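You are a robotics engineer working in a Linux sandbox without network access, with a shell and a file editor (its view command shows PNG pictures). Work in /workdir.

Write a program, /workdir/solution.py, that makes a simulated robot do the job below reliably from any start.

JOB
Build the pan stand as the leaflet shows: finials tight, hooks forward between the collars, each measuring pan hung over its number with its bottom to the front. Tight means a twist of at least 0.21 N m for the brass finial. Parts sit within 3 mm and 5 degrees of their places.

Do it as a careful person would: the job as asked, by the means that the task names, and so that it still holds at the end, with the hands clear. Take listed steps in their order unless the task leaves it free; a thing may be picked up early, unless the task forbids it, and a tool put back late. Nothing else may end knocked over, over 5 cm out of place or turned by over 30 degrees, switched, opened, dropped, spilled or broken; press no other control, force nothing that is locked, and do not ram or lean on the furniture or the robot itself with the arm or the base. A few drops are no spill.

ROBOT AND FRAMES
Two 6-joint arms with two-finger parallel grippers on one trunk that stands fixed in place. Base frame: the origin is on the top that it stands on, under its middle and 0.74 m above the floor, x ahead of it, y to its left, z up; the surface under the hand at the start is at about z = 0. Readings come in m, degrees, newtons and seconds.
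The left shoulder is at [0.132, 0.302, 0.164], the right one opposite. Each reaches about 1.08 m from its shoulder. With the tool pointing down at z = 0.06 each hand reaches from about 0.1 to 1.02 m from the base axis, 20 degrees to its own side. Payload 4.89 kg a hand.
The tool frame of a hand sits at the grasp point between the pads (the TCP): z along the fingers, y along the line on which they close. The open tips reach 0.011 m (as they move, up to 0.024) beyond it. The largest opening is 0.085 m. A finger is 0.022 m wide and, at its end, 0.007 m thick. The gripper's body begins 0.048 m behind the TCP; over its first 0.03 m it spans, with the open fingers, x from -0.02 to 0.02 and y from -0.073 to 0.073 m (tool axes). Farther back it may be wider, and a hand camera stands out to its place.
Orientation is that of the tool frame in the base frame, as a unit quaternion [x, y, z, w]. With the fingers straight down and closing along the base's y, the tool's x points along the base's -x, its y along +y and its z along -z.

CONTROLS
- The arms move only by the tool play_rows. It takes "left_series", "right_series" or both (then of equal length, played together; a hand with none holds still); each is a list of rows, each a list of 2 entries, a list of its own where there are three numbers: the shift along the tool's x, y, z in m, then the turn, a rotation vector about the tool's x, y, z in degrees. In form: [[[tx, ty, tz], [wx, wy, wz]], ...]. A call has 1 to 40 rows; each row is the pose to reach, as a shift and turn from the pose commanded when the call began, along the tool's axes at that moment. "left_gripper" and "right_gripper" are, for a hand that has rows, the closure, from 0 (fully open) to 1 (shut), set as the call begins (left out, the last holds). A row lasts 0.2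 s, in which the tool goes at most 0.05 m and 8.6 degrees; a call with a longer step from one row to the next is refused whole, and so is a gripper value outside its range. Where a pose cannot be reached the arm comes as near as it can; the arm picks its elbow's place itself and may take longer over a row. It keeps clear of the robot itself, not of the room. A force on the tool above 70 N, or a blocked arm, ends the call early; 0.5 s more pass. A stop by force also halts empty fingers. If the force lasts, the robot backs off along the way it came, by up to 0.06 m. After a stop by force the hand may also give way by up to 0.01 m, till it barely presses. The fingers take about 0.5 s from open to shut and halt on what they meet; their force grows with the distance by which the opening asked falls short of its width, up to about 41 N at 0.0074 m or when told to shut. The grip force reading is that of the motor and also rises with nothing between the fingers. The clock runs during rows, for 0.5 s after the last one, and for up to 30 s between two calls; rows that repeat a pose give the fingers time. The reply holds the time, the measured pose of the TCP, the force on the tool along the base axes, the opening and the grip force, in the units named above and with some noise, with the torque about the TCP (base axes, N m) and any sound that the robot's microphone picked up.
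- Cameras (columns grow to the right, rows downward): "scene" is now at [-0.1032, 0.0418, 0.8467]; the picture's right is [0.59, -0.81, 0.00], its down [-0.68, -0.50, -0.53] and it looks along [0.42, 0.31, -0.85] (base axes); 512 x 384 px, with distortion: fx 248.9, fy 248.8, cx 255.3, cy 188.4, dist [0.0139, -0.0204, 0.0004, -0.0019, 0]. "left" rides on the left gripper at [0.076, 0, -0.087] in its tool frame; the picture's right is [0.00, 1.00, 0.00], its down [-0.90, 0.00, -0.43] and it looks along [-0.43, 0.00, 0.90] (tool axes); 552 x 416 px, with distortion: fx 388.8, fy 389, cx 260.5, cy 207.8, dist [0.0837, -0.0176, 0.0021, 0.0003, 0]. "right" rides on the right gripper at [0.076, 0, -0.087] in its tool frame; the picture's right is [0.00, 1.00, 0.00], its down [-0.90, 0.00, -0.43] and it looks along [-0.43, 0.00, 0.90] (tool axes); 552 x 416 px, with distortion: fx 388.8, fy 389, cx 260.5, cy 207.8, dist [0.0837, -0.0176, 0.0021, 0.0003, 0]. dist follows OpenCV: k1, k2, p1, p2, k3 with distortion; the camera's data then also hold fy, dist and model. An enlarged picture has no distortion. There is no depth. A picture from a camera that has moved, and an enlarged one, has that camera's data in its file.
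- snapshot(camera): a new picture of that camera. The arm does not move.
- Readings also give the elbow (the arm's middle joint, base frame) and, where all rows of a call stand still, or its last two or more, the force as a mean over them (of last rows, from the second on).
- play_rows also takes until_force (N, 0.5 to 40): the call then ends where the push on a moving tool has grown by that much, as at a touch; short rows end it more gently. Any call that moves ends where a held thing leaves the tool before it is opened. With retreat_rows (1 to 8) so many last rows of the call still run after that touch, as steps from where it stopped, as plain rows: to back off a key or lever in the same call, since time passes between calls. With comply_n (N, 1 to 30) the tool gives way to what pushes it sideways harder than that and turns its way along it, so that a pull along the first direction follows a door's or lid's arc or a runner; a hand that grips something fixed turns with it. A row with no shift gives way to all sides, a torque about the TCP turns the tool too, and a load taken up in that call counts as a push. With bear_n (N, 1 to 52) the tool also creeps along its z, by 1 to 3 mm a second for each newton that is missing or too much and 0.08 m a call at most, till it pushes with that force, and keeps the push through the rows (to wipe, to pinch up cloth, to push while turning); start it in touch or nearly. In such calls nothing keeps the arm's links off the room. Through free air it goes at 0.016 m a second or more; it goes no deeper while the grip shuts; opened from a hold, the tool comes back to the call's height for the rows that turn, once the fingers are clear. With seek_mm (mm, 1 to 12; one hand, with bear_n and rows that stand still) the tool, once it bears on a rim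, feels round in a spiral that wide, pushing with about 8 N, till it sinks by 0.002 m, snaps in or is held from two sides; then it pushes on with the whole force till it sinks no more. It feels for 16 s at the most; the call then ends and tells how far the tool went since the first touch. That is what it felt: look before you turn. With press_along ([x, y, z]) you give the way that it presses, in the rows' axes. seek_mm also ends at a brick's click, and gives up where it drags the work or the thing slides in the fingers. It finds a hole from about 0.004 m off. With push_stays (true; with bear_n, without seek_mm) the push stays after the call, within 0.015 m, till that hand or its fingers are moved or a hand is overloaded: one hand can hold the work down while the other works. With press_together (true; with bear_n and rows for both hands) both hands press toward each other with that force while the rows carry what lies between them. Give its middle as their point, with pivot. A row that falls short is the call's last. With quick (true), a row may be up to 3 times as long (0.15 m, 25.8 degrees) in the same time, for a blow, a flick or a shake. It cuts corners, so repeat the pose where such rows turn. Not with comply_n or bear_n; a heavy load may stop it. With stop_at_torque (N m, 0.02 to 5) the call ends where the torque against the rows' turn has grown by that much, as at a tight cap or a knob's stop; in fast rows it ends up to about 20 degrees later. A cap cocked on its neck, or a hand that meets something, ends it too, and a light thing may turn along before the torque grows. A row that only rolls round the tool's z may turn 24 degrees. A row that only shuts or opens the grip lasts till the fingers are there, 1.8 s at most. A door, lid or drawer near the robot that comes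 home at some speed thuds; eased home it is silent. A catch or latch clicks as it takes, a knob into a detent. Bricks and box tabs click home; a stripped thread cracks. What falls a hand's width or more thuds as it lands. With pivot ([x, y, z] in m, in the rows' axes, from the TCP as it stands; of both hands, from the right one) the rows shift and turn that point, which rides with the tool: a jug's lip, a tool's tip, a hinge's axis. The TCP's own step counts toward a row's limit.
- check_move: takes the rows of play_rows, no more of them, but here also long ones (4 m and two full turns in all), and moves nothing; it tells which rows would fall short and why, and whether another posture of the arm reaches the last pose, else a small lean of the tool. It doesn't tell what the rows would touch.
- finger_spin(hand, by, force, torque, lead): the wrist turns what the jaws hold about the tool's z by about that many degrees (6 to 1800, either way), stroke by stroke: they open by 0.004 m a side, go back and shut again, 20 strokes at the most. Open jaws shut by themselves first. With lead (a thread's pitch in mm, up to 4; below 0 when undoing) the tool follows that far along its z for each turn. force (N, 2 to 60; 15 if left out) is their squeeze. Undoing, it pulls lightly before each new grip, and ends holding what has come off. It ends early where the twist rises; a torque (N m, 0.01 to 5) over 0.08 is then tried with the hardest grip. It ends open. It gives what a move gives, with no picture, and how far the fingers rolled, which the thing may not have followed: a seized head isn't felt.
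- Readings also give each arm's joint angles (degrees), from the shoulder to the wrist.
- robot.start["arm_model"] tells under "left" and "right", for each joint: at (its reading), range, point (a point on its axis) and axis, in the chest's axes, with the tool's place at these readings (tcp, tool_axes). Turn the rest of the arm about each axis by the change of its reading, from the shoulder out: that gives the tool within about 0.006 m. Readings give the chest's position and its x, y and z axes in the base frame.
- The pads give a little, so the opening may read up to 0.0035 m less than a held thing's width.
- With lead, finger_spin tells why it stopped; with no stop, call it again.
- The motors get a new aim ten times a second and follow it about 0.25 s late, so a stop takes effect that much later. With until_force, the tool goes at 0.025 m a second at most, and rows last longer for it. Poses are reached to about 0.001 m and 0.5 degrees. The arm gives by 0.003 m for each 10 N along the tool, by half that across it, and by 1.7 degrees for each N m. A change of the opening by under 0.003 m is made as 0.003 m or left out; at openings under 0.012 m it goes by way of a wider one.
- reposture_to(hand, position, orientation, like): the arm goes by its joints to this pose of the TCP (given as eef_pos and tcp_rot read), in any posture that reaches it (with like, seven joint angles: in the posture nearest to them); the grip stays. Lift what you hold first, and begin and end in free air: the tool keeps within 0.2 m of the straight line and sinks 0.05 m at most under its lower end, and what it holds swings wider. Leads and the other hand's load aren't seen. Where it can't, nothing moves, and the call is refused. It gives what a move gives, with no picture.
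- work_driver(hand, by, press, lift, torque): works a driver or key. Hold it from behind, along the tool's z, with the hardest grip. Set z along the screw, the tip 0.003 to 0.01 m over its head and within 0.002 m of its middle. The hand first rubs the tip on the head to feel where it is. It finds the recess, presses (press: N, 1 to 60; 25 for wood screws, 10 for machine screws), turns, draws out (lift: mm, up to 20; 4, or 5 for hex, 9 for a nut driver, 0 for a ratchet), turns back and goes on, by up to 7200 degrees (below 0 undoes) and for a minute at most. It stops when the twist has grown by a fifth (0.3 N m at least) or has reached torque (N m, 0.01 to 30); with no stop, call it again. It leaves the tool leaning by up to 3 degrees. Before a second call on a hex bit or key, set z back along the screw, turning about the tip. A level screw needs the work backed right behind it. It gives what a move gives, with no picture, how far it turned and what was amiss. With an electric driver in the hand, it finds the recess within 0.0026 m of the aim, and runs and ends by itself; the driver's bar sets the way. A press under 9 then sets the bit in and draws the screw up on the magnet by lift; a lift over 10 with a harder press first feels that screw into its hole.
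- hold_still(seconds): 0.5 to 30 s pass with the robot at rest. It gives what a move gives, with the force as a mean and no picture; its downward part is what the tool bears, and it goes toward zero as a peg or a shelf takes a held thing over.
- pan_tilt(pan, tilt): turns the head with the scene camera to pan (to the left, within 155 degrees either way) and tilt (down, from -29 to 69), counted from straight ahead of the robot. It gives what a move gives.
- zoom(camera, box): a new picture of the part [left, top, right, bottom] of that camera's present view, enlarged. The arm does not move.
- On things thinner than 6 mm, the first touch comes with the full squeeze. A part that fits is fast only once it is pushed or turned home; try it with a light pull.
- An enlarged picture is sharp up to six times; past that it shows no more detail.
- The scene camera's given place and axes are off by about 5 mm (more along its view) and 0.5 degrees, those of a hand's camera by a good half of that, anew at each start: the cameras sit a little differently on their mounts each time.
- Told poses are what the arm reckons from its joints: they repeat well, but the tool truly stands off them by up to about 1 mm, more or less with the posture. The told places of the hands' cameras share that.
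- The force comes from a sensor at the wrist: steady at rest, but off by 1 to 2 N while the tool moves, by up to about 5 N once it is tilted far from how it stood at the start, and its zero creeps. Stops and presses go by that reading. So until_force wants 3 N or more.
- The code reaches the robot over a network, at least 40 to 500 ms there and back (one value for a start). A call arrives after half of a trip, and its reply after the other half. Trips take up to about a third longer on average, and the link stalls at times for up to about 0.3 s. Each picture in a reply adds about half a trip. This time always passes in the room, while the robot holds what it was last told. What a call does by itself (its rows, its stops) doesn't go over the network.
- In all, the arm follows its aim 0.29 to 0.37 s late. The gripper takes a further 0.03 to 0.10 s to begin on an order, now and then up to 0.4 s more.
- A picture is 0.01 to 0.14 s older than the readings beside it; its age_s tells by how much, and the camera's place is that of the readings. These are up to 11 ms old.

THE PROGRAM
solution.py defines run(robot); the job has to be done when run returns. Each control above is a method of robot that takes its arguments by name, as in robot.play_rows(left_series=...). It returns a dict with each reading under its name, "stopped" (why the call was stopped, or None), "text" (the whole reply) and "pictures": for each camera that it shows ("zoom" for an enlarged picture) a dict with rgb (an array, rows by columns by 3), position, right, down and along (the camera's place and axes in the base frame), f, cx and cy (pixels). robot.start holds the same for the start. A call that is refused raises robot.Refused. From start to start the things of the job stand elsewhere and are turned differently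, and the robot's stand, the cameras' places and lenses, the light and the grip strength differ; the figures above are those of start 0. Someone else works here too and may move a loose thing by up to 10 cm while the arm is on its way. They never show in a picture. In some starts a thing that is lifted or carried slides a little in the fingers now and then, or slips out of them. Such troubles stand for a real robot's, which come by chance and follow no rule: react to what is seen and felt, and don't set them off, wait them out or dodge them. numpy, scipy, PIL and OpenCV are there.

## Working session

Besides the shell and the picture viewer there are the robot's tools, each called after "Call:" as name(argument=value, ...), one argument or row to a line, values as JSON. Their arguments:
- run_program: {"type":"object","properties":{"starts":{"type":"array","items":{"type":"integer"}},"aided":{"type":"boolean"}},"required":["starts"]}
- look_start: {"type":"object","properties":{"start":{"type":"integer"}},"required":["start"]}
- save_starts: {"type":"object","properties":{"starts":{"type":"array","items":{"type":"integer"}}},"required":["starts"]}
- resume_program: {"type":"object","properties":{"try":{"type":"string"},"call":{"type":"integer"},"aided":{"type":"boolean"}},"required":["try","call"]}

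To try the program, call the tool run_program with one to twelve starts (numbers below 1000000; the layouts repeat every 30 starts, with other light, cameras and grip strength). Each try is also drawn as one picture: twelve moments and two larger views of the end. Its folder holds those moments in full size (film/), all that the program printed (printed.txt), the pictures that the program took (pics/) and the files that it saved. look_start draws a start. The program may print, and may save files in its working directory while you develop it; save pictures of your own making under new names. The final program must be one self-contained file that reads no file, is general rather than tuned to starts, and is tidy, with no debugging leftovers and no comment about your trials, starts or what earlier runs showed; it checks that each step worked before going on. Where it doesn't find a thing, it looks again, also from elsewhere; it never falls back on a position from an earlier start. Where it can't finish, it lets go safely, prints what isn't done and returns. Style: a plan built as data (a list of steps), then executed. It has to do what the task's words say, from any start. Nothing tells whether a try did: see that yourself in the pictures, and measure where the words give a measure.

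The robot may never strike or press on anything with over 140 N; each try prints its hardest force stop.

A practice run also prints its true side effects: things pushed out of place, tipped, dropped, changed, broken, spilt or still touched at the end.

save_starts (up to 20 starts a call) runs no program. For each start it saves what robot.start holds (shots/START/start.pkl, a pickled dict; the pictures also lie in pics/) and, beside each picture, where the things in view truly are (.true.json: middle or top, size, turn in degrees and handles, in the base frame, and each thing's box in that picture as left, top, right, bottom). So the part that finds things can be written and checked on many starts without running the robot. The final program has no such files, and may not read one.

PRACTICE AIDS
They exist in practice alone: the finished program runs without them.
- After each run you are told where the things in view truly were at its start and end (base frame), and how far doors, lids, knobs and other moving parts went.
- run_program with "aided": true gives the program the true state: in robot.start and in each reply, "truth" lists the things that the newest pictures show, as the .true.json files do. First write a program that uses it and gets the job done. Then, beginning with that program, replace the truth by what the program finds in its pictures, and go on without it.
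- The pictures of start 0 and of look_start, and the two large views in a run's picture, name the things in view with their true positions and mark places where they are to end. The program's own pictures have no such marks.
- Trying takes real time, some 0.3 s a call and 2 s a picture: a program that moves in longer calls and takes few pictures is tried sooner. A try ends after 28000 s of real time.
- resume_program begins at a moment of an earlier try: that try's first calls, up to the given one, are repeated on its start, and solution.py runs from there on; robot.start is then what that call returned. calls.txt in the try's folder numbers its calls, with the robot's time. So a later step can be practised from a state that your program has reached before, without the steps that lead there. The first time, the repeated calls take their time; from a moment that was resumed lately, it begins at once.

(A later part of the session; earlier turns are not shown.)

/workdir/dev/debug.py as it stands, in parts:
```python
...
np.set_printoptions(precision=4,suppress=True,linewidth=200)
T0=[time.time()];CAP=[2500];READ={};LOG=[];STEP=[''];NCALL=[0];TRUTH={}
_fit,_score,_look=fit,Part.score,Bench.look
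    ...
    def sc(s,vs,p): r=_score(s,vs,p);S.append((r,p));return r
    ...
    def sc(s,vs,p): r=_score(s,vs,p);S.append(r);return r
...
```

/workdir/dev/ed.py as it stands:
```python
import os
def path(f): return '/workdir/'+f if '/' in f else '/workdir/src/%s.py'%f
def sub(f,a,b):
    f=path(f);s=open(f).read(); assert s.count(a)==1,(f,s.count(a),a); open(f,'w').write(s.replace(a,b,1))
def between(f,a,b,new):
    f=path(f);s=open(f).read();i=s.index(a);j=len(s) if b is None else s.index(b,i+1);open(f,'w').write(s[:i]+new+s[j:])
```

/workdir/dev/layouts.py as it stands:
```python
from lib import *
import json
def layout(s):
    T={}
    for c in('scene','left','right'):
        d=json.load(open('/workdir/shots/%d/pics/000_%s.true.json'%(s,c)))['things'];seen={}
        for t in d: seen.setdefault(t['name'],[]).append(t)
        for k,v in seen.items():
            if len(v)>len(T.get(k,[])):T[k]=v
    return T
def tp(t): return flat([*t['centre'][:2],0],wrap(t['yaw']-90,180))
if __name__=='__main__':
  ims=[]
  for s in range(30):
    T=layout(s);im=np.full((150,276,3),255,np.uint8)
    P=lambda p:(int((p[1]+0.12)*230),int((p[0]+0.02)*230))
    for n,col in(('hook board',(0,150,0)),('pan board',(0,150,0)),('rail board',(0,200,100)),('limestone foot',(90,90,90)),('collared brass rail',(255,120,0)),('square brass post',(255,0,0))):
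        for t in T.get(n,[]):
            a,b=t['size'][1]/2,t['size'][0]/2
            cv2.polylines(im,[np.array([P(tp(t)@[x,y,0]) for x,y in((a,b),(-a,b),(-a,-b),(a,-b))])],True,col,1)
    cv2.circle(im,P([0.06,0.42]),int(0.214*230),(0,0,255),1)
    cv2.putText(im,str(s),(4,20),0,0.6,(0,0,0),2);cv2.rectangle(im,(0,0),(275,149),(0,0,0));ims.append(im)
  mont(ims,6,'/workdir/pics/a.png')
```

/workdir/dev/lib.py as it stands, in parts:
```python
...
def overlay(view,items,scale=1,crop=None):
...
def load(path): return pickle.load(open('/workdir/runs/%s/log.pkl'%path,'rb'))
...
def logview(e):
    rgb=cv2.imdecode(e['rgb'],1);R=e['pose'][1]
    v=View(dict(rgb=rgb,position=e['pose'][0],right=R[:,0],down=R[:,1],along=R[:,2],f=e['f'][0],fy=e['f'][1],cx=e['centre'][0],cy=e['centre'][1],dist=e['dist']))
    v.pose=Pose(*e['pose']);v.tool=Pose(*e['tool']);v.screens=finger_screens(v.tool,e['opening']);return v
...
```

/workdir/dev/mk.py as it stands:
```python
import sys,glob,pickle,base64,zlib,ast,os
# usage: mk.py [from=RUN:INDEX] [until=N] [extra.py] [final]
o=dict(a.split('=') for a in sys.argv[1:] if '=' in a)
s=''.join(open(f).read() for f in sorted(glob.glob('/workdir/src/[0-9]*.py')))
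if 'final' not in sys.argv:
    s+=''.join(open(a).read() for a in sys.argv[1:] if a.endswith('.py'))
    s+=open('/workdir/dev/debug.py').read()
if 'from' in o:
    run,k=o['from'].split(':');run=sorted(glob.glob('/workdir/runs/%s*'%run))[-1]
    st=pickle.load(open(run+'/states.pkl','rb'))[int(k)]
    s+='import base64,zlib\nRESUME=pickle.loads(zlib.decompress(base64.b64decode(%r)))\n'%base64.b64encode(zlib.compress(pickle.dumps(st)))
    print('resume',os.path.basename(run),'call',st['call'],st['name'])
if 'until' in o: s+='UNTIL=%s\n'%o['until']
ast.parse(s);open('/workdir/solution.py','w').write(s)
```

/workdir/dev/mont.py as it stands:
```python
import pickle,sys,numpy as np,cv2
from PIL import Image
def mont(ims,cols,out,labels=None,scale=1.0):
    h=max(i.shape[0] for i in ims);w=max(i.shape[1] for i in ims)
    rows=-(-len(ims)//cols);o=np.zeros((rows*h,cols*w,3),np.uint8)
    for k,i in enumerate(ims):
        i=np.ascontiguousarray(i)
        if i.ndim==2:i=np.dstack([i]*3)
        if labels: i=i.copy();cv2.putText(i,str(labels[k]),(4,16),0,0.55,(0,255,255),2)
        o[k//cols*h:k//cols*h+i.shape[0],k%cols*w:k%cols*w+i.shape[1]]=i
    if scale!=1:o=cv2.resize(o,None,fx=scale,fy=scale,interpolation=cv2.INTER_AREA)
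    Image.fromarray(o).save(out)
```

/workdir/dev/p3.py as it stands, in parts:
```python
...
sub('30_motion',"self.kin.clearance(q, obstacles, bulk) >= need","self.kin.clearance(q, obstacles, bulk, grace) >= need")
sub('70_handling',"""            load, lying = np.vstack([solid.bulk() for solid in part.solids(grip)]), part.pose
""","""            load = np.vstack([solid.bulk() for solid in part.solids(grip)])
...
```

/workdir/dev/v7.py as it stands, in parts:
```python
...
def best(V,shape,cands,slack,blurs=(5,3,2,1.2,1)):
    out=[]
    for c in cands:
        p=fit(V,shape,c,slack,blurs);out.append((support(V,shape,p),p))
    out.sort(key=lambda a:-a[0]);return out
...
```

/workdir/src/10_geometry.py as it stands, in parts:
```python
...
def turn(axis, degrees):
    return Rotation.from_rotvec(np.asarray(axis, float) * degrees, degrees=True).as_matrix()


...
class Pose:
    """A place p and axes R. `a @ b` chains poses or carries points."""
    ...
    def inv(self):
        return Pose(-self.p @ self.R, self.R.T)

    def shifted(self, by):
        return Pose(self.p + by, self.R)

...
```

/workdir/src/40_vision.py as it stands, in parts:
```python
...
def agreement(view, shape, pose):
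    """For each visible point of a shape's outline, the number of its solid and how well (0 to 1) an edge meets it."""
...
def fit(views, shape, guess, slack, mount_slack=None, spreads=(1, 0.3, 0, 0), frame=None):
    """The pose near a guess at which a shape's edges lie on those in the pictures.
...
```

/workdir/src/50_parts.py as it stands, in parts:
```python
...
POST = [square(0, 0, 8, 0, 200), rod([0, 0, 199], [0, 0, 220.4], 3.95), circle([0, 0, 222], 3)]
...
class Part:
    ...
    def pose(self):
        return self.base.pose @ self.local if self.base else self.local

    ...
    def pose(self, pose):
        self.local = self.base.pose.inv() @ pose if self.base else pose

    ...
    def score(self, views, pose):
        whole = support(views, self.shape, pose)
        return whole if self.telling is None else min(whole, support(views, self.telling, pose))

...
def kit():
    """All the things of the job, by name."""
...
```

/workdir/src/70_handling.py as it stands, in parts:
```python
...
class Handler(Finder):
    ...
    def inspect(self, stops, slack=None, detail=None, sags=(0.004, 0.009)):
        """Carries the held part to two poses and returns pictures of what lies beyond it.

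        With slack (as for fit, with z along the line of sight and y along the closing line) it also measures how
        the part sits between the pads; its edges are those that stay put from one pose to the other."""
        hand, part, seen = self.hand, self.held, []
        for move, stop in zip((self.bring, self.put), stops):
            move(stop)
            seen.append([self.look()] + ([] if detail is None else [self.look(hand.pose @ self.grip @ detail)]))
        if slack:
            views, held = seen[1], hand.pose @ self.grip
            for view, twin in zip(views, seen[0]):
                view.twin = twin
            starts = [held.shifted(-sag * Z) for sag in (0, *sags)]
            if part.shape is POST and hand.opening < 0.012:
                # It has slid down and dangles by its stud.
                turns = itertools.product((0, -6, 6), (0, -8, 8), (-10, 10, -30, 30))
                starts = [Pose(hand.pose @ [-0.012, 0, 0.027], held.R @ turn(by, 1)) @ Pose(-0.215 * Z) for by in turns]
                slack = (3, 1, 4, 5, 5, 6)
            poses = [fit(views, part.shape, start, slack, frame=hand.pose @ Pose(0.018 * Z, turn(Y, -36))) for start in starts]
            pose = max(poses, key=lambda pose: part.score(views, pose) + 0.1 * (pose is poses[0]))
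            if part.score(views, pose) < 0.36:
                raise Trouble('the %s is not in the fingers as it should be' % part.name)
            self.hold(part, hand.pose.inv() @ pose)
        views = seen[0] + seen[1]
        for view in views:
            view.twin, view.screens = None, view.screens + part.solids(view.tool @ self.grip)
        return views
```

```bash
cd /workdir/dev; cat > r6.py <<'E'
from lib import *
ims=[]
for run,n in (('034_start98',39),('037_start138',33),('037_start144',29),('037_start144',33),('044_start23',39)):
    L=load(run);views=[logview(L[n]),logview(L[n+1])]
    if n-2>=0 and L[n-2]['held']:
        for v,k in zip(views,(n-2,n-1)): v.twin=logview(L[k])
    part=kit()['post 1'];tool=views[0].tool;held=tool@Pose(*L[n]['grip']);best=[]
    for name,starts,slack in (('sag',[held.shifted(-s*Z) for s in (0.024,0.032,0.04,0.048)],(3,0.4,3,0.3,3,0.3)),
        ('sag2',[held.shifted(-s*Z)@Pose(R=turn(Z,a)) for s in (0.028,0.036,0.044) for a in (0,-20,20)],(3,0.5,3,1,4,1)),
        ('old',[Pose(tool@[-0.012,0,0.027],held.R@turn(by,1))@Pose(-0.215*Z) for by in itertools.product((0,-6,6),(0,-8,8),(-10,10,-30,30))],(3,1,4,5,5,6))):
        poses=[fit(views,POST,s,slack,frame=tool@Pose(0.018*Z,turn(Y,-36))) for s in starts];sc=[part.score(views,p) for p in poses];k=int(np.argmax(sc))
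        print(run,n,name,'%.2f'%sc[k],held.inv()@poses[k],'stud',np.round(tool.inv()@(poses[k]@[0,0,0.215])*1000),'open',L[n]['opening']);best.append((sc[k],poses[k]))
    ims.append(overlay(views[1],[(POST,max(best,key=lambda b:b[0])[1])]))
mont(ims,3,'/workdir/pics/a.png',[str(k) for k in range(len(ims))])
E
python3 r6.py
```

```text
034_start98 39 sag 0.51 [-40.4  -1.9 -37.2] mm [ 0.02 10.18 -0.38] deg stud [-3. -0. 12.] open 0.0071
034_start98 39 sag2 0.65 [-51.4   1.5 -43.3] mm [17.41 13.03  4.43] deg stud [-9.  0. 20.] open 0.0071
034_start98 39 old 0.66 [-52.2   1.6 -44. ] mm [17.07 13.32  4.46] deg stud [-9.  0. 20.] open 0.0071
037_start138 33 sag 0.42 [  0.    0.2 -42.5] mm [-0.06 -0.35 -0.  ] deg stud [-5.  0. 14.] open 0.0076
037_start138 33 sag2 0.42 [  0.    0.2 -41.7] mm [-0.61 -0.38 -0.02] deg stud [-5.  0. 13.] open 0.0076
037_start138 33 old 0.41 [ 33.5  17.5 -53.9] mm [ 2.78 -9.57  4.02] deg stud [-11.   1.  27.] open 0.0076
037_start144 29 sag 0.40 [ 22.2  -0.2 -47.7] mm [ 0.   -6.48 -0.  ] deg stud [-7. -0. 20.] open 0.0072
037_start144 29 sag2 0.55 [ -0.1   1.7 -41. ] mm [-19.88  -0.94   0.94] deg stud [-1. -0. 14.] open 0.0072
037_start144 29 old 0.69 [-37.1  22.5 -56.7] mm [17.23  7.65  8.55] deg stud [-13.   0.  30.] open 0.0072
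037_start144 33 sag 0.39 [ 22.2  -0.2 -47.7] mm [ 0.   -6.49 -0.  ] deg stud [-7. -0. 20.] open 0.0072
037_start144 33 sag2 0.52 [  0.2   1.6 -40.8] mm [-19.78  -1.02   0.95] deg stud [-1. -0. 14.] open 0.0072
037_start144 33 old 0.67 [-36.8  22.5 -56.7] mm [17.31  7.58  8.54] deg stud [-13.   0.  30.] open 0.0072
044_start23 39 sag 0.39 [-13.7   0.1 -44.5] mm [ 0.04  4.28 -0.05] deg stud [-9.  0. 14.] open 0.0076
044_start23 39 sag2 0.39 [-13.7   0.1 -42.5] mm [ 0.49  4.17 -0.03] deg stud [-8.  0. 13.] open 0.0076
044_start23 39 old 0.43 [ 34.8  20.3 -54.6] mm [ 3.01 -9.34  4.83] deg stud [-14.   0.  27.] open 0.0076
```

View /workdir/pics/a.png

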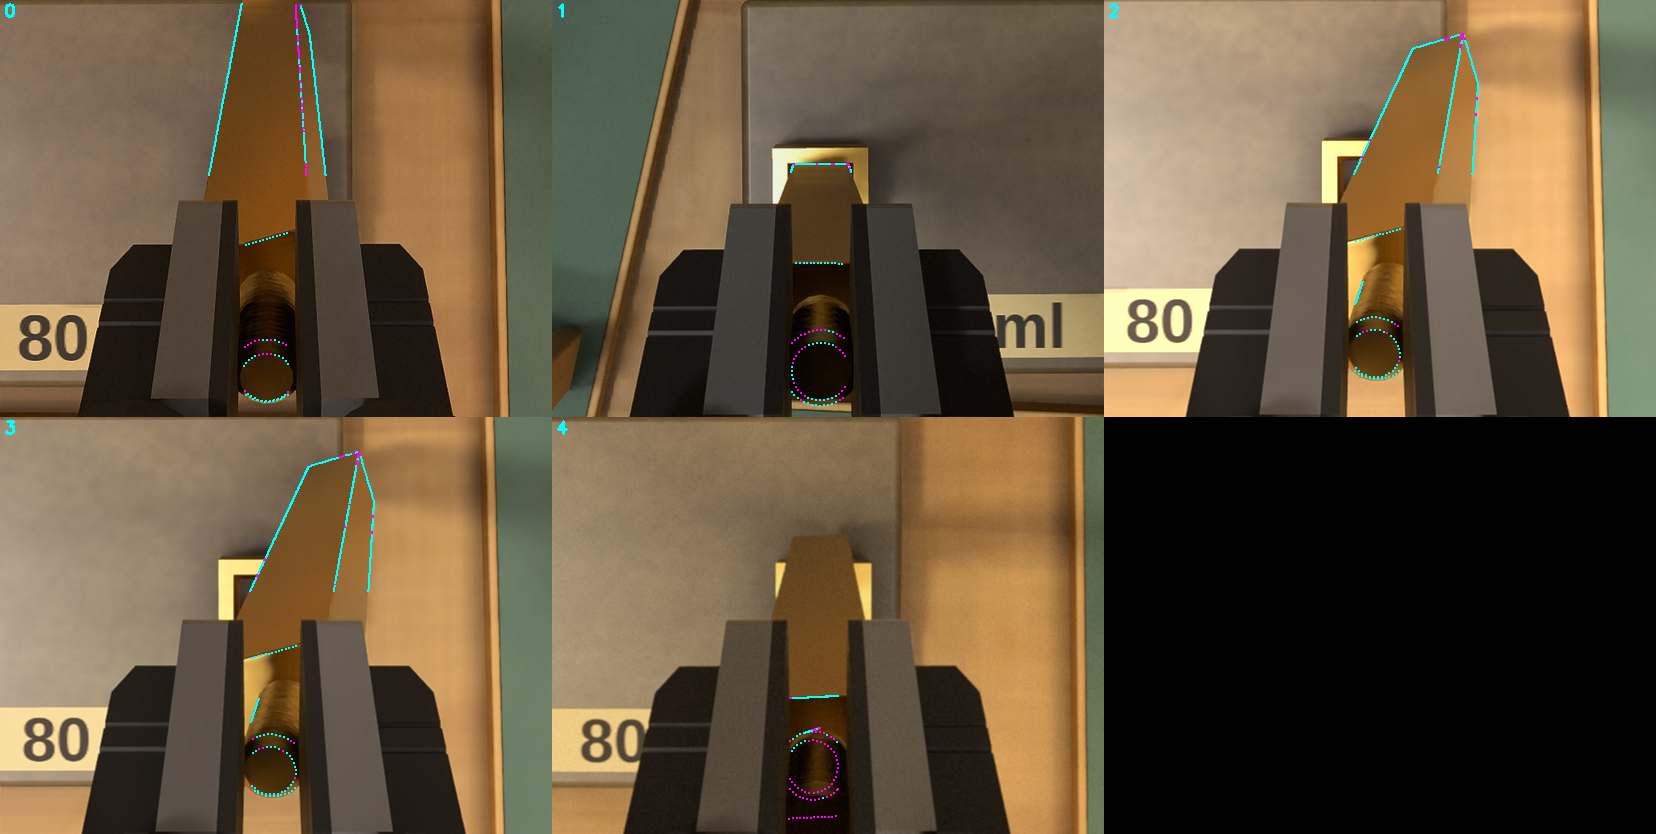

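```bash
cd /workdir/dev; cat > r6.py <<'E'
from lib import *
for run,n in (('034_start98',39),('037_start138',33),('037_start144',29),('044_start23',39)):
    L=load(run);views=[logview(L[n]),logview(L[n+1])]
    for v,k in zip(views,(n-2,n-1)): v.twin=logview(L[k])
    part=kit()['post 1'];tool=views[0].tool;held=tool@Pose(*L[n]['grip']);t=time.time()
    turns=list(itertools.product((0,-6,6),(0,-8,8),(0,-20,20)))
    starts=[Pose(tool@stud,held.R@turn(by,1))@Pose(-0.215*Z) for by in turns for stud in ([-0.012,0,0.027],[-0.007,0,0.014])]
    poses=[fit(views,POST,s,(3,1,4,4,4,6),frame=tool@Pose(0.018*Z,turn(Y,-36))) for s in starts]
    sc=np.array([part.score(views,p) for p in poses]);ev=np.array([sum(agreement(v,POST,p)[:,1].sum() for v in views) for p in poses])
    print(run,'%.1fs'%(time.time()-t))
    for name,m in (('score',sc),('score*ev',sc*ev),('score*sqrt',sc*np.sqrt(ev))):
        for k in np.argsort(-m)[:2]: print('  ',name,'%.2f %.0f'%(sc[k],ev[k]),held.inv()@poses[k])
E
python3 r6.py
```

```text
034_start98 4.3s
   score 0.66 580 [-52.2   1.6 -44. ] mm [17.03 13.31  4.45] deg
   score 0.66 580 [-52.2   1.6 -43.9] mm [16.99 13.31  4.43] deg
   score*ev 0.66 580 [-52.2   1.6 -43.9] mm [16.99 13.31  4.43] deg
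   score*ev 0.66 580 [-52.2   1.6 -44. ] mm [17.03 13.31  4.45] deg
   score*sqrt 0.66 580 [-52.2   1.6 -44. ] mm [17.03 13.31  4.45] deg
   score*sqrt 0.66 580 [-52.2   1.6 -43.9] mm [16.99 13.31  4.43] deg
037_start138 4.2s
   score 0.53 228 [ 31.3  15.  -37.3] mm [-24.23  -6.36   7.05] deg
   score 0.45 95 [ 36.2  19.6 -36.2] mm [  0.17 -10.88   4.97] deg
   score*ev 0.53 228 [ 31.3  15.  -37.3] mm [-24.23  -6.36   7.05] deg
   score*ev 0.44 122 [ 31.1 -28.6 -37.1] mm [ 25.79  -4.42 -10.55] deg
   score*sqrt 0.53 228 [ 31.3  15.  -37.3] mm [-24.23  -6.36   7.05] deg
   score*sqrt 0.44 122 [ 31.1 -28.6 -37.1] mm [ 25.79  -4.42 -10.55] deg
037_start144 4.6s
   score 0.69 618 [-37.1  22.5 -56.7] mm [17.21  7.65  8.55] deg
   score 0.68 617 [-37.1  22.5 -56.7] mm [17.24  7.65  8.56] deg
   score*ev 0.69 618 [-37.1  22.5 -56.7] mm [17.21  7.65  8.55] deg
   score*ev 0.68 617 [-37.1  22.5 -56.7] mm [17.24  7.65  8.56] deg
   score*sqrt 0.69 618 [-37.1  22.5 -56.7] mm [17.21  7.65  8.55] deg
   score*sqrt 0.68 617 [-37.1  22.5 -56.7] mm [17.24  7.65  8.56] deg
044_start23 4.3s
   score 0.50 256 [ 34.7  14.7 -52.3] mm [ 2.98 -9.32  3.39] deg
   score 0.49 147 [ 35.7   6.5 -54.8] mm [ 2.37 -9.34  1.25] deg
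   score*ev 0.50 256 [ 34.7  14.7 -52.3] mm [ 2.98 -9.32  3.39] deg
   score*ev 0.39 250 [-14.7   1.4 -42.1] mm [10.96  4.32  0.9 ] deg
   score*sqrt 0.50 256 [ 34.7  14.7 -52.3] mm [ 2.98 -9.32  3.39] deg
   score*sqrt 0.39 250 [-14.7   1.4 -42.1] mm [10.96  4.32  0.9 ] deg
```

```bash
cd /workdir/dev; python3 - <<'E'
from ed import *
F='70_handling'
sub(F,'''                # It has slid down and dangles by its stud.
                turns = itertools.product((0, -6, 6), (0, -8, 8), (-10, 10, -30, 30))
                starts = [Pose(hand.pose @ [-0.012, 0, 0.027], held.R @ turn(by, 1)) @ Pose(-0.215 * Z) for by in turns]
                slack = (3, 1, 4, 5, 5, 6)
''','''                # It has slid down and dangles by its stud, which the pads' corners pinch from behind: it cannot swing forward.
                turns, studs = itertools.product((0, -6, 6), (0, 8), (0, -20, 20)), hand.pose @ [[-0.007, 0, 0.014], [-0.012, 0, 0.027]]
                starts = [Pose(stud, held.R @ turn(by, 1)) @ Pose(-0.215 * Z) for by in turns for stud in studs]
                slack = (3, 1, 4, 2, 4, 3)
''')
sub(F,'''key=lambda pose: part.score(views, pose) + 0.1 * (pose is poses[0]))''','''key=lambda pose: part.score(views, pose) + 0.1 * (pose is poses[0]) - (pose.p[0] > held.p[0] + 0.015))''')
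E
cat > r6.py <<'E'
from lib import *
for run,n in (('034_start98',39),('037_start138',33),('037_start144',29),('044_start23',39)):
    L=load(run);views=[logview(L[n]),logview(L[n+1])]
    for v,k in zip(views,(n-2,n-1)): v.twin=logview(L[k])
    part=kit()['post 1'];tool=views[0].tool;held=tool@Pose(*L[n]['grip']);t=time.time()
    turns, studs = itertools.product((0, -6, 6), (0, 8), (0, -20, 20)), tool @ [[-0.007, 0, 0.014], [-0.012, 0, 0.027]]
    starts = [Pose(stud, held.R @ turn(by, 1)) @ Pose(-0.215 * Z) for by in turns for stud in studs]
    poses=[fit(views,POST,s,(3,1,4,2,4,3),frame=tool@Pose(0.018*Z,turn(Y,-36))) for s in starts]
    m=np.array([part.score(views,p)+0.1*(p is poses[0])-(p.p[0]>held.p[0]+0.015) for p in poses])
    for k in np.argsort(-m)[:2]: print(run,k,'%.2f'%m[k],held.inv()@poses[k])
E
python3 r6.py; python3 mk.py
```

```text
034_start98 0 0.67 [-52.4   0.8 -31.1] mm [ 0.86 13.08  0.39] deg
034_start98 11 0.66 [-52.2   1.6 -43.9] mm [17.01 13.31  4.44] deg
037_start138 0 0.52 [  0.1   0.1 -43. ] mm [-1.31 -0.33 -0.03] deg
037_start138 24 0.42 [  0.    0.1 -43. ] mm [-1.04 -0.32 -0.01] deg
037_start144 35 0.68 [-37.1  22.5 -56.7] mm [17.25  7.65  8.56] deg
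037_start144 5 0.68 [-36.9  22.4 -56.1] mm [17.29  7.58  8.52] deg
044_start23 0 0.47 [-13.8   0.3 -43.6] mm [2.33 4.24 0.1 ] deg
044_start23 7 0.38 [-13.8   0.2 -44.8] mm [1.88 4.3  0.08] deg
```

```bash
cd /workdir/dev; python3 - <<'E'
from ed import *
sub('70_handling','''+ 0.1 * (pose is poses[0])''','''+ 0.06 * (pose is poses[0])''')
sub('dev/debug.py','CAP=[2500]','CAP=[3200]')
E
python3 mk.py; python3 dry.py 5 2>&1 | tail -5
```

```text
/workdir/src/70_handling.py:317: UserWarning: Gimbal lock detected. Setting third angle to zero since it is not possible to uniquely determine all angles.
  return lambda: action(part, *plan)
5 18s rows 3768 worst 12 finial 1 move [75. -6.] 2 takes 15 ['Lrail', 'Lfinial 2'] board [0. 0.] edge {'rail': 120, 'post': 190, 'fini': 80, 'hook': 46, 'm': 111} high {'rail': np.int64(51), 'post': np.int64(163), 'fini': np.int64(64), 'hook': np.int64(146), 'm': np.int64(208)}
```

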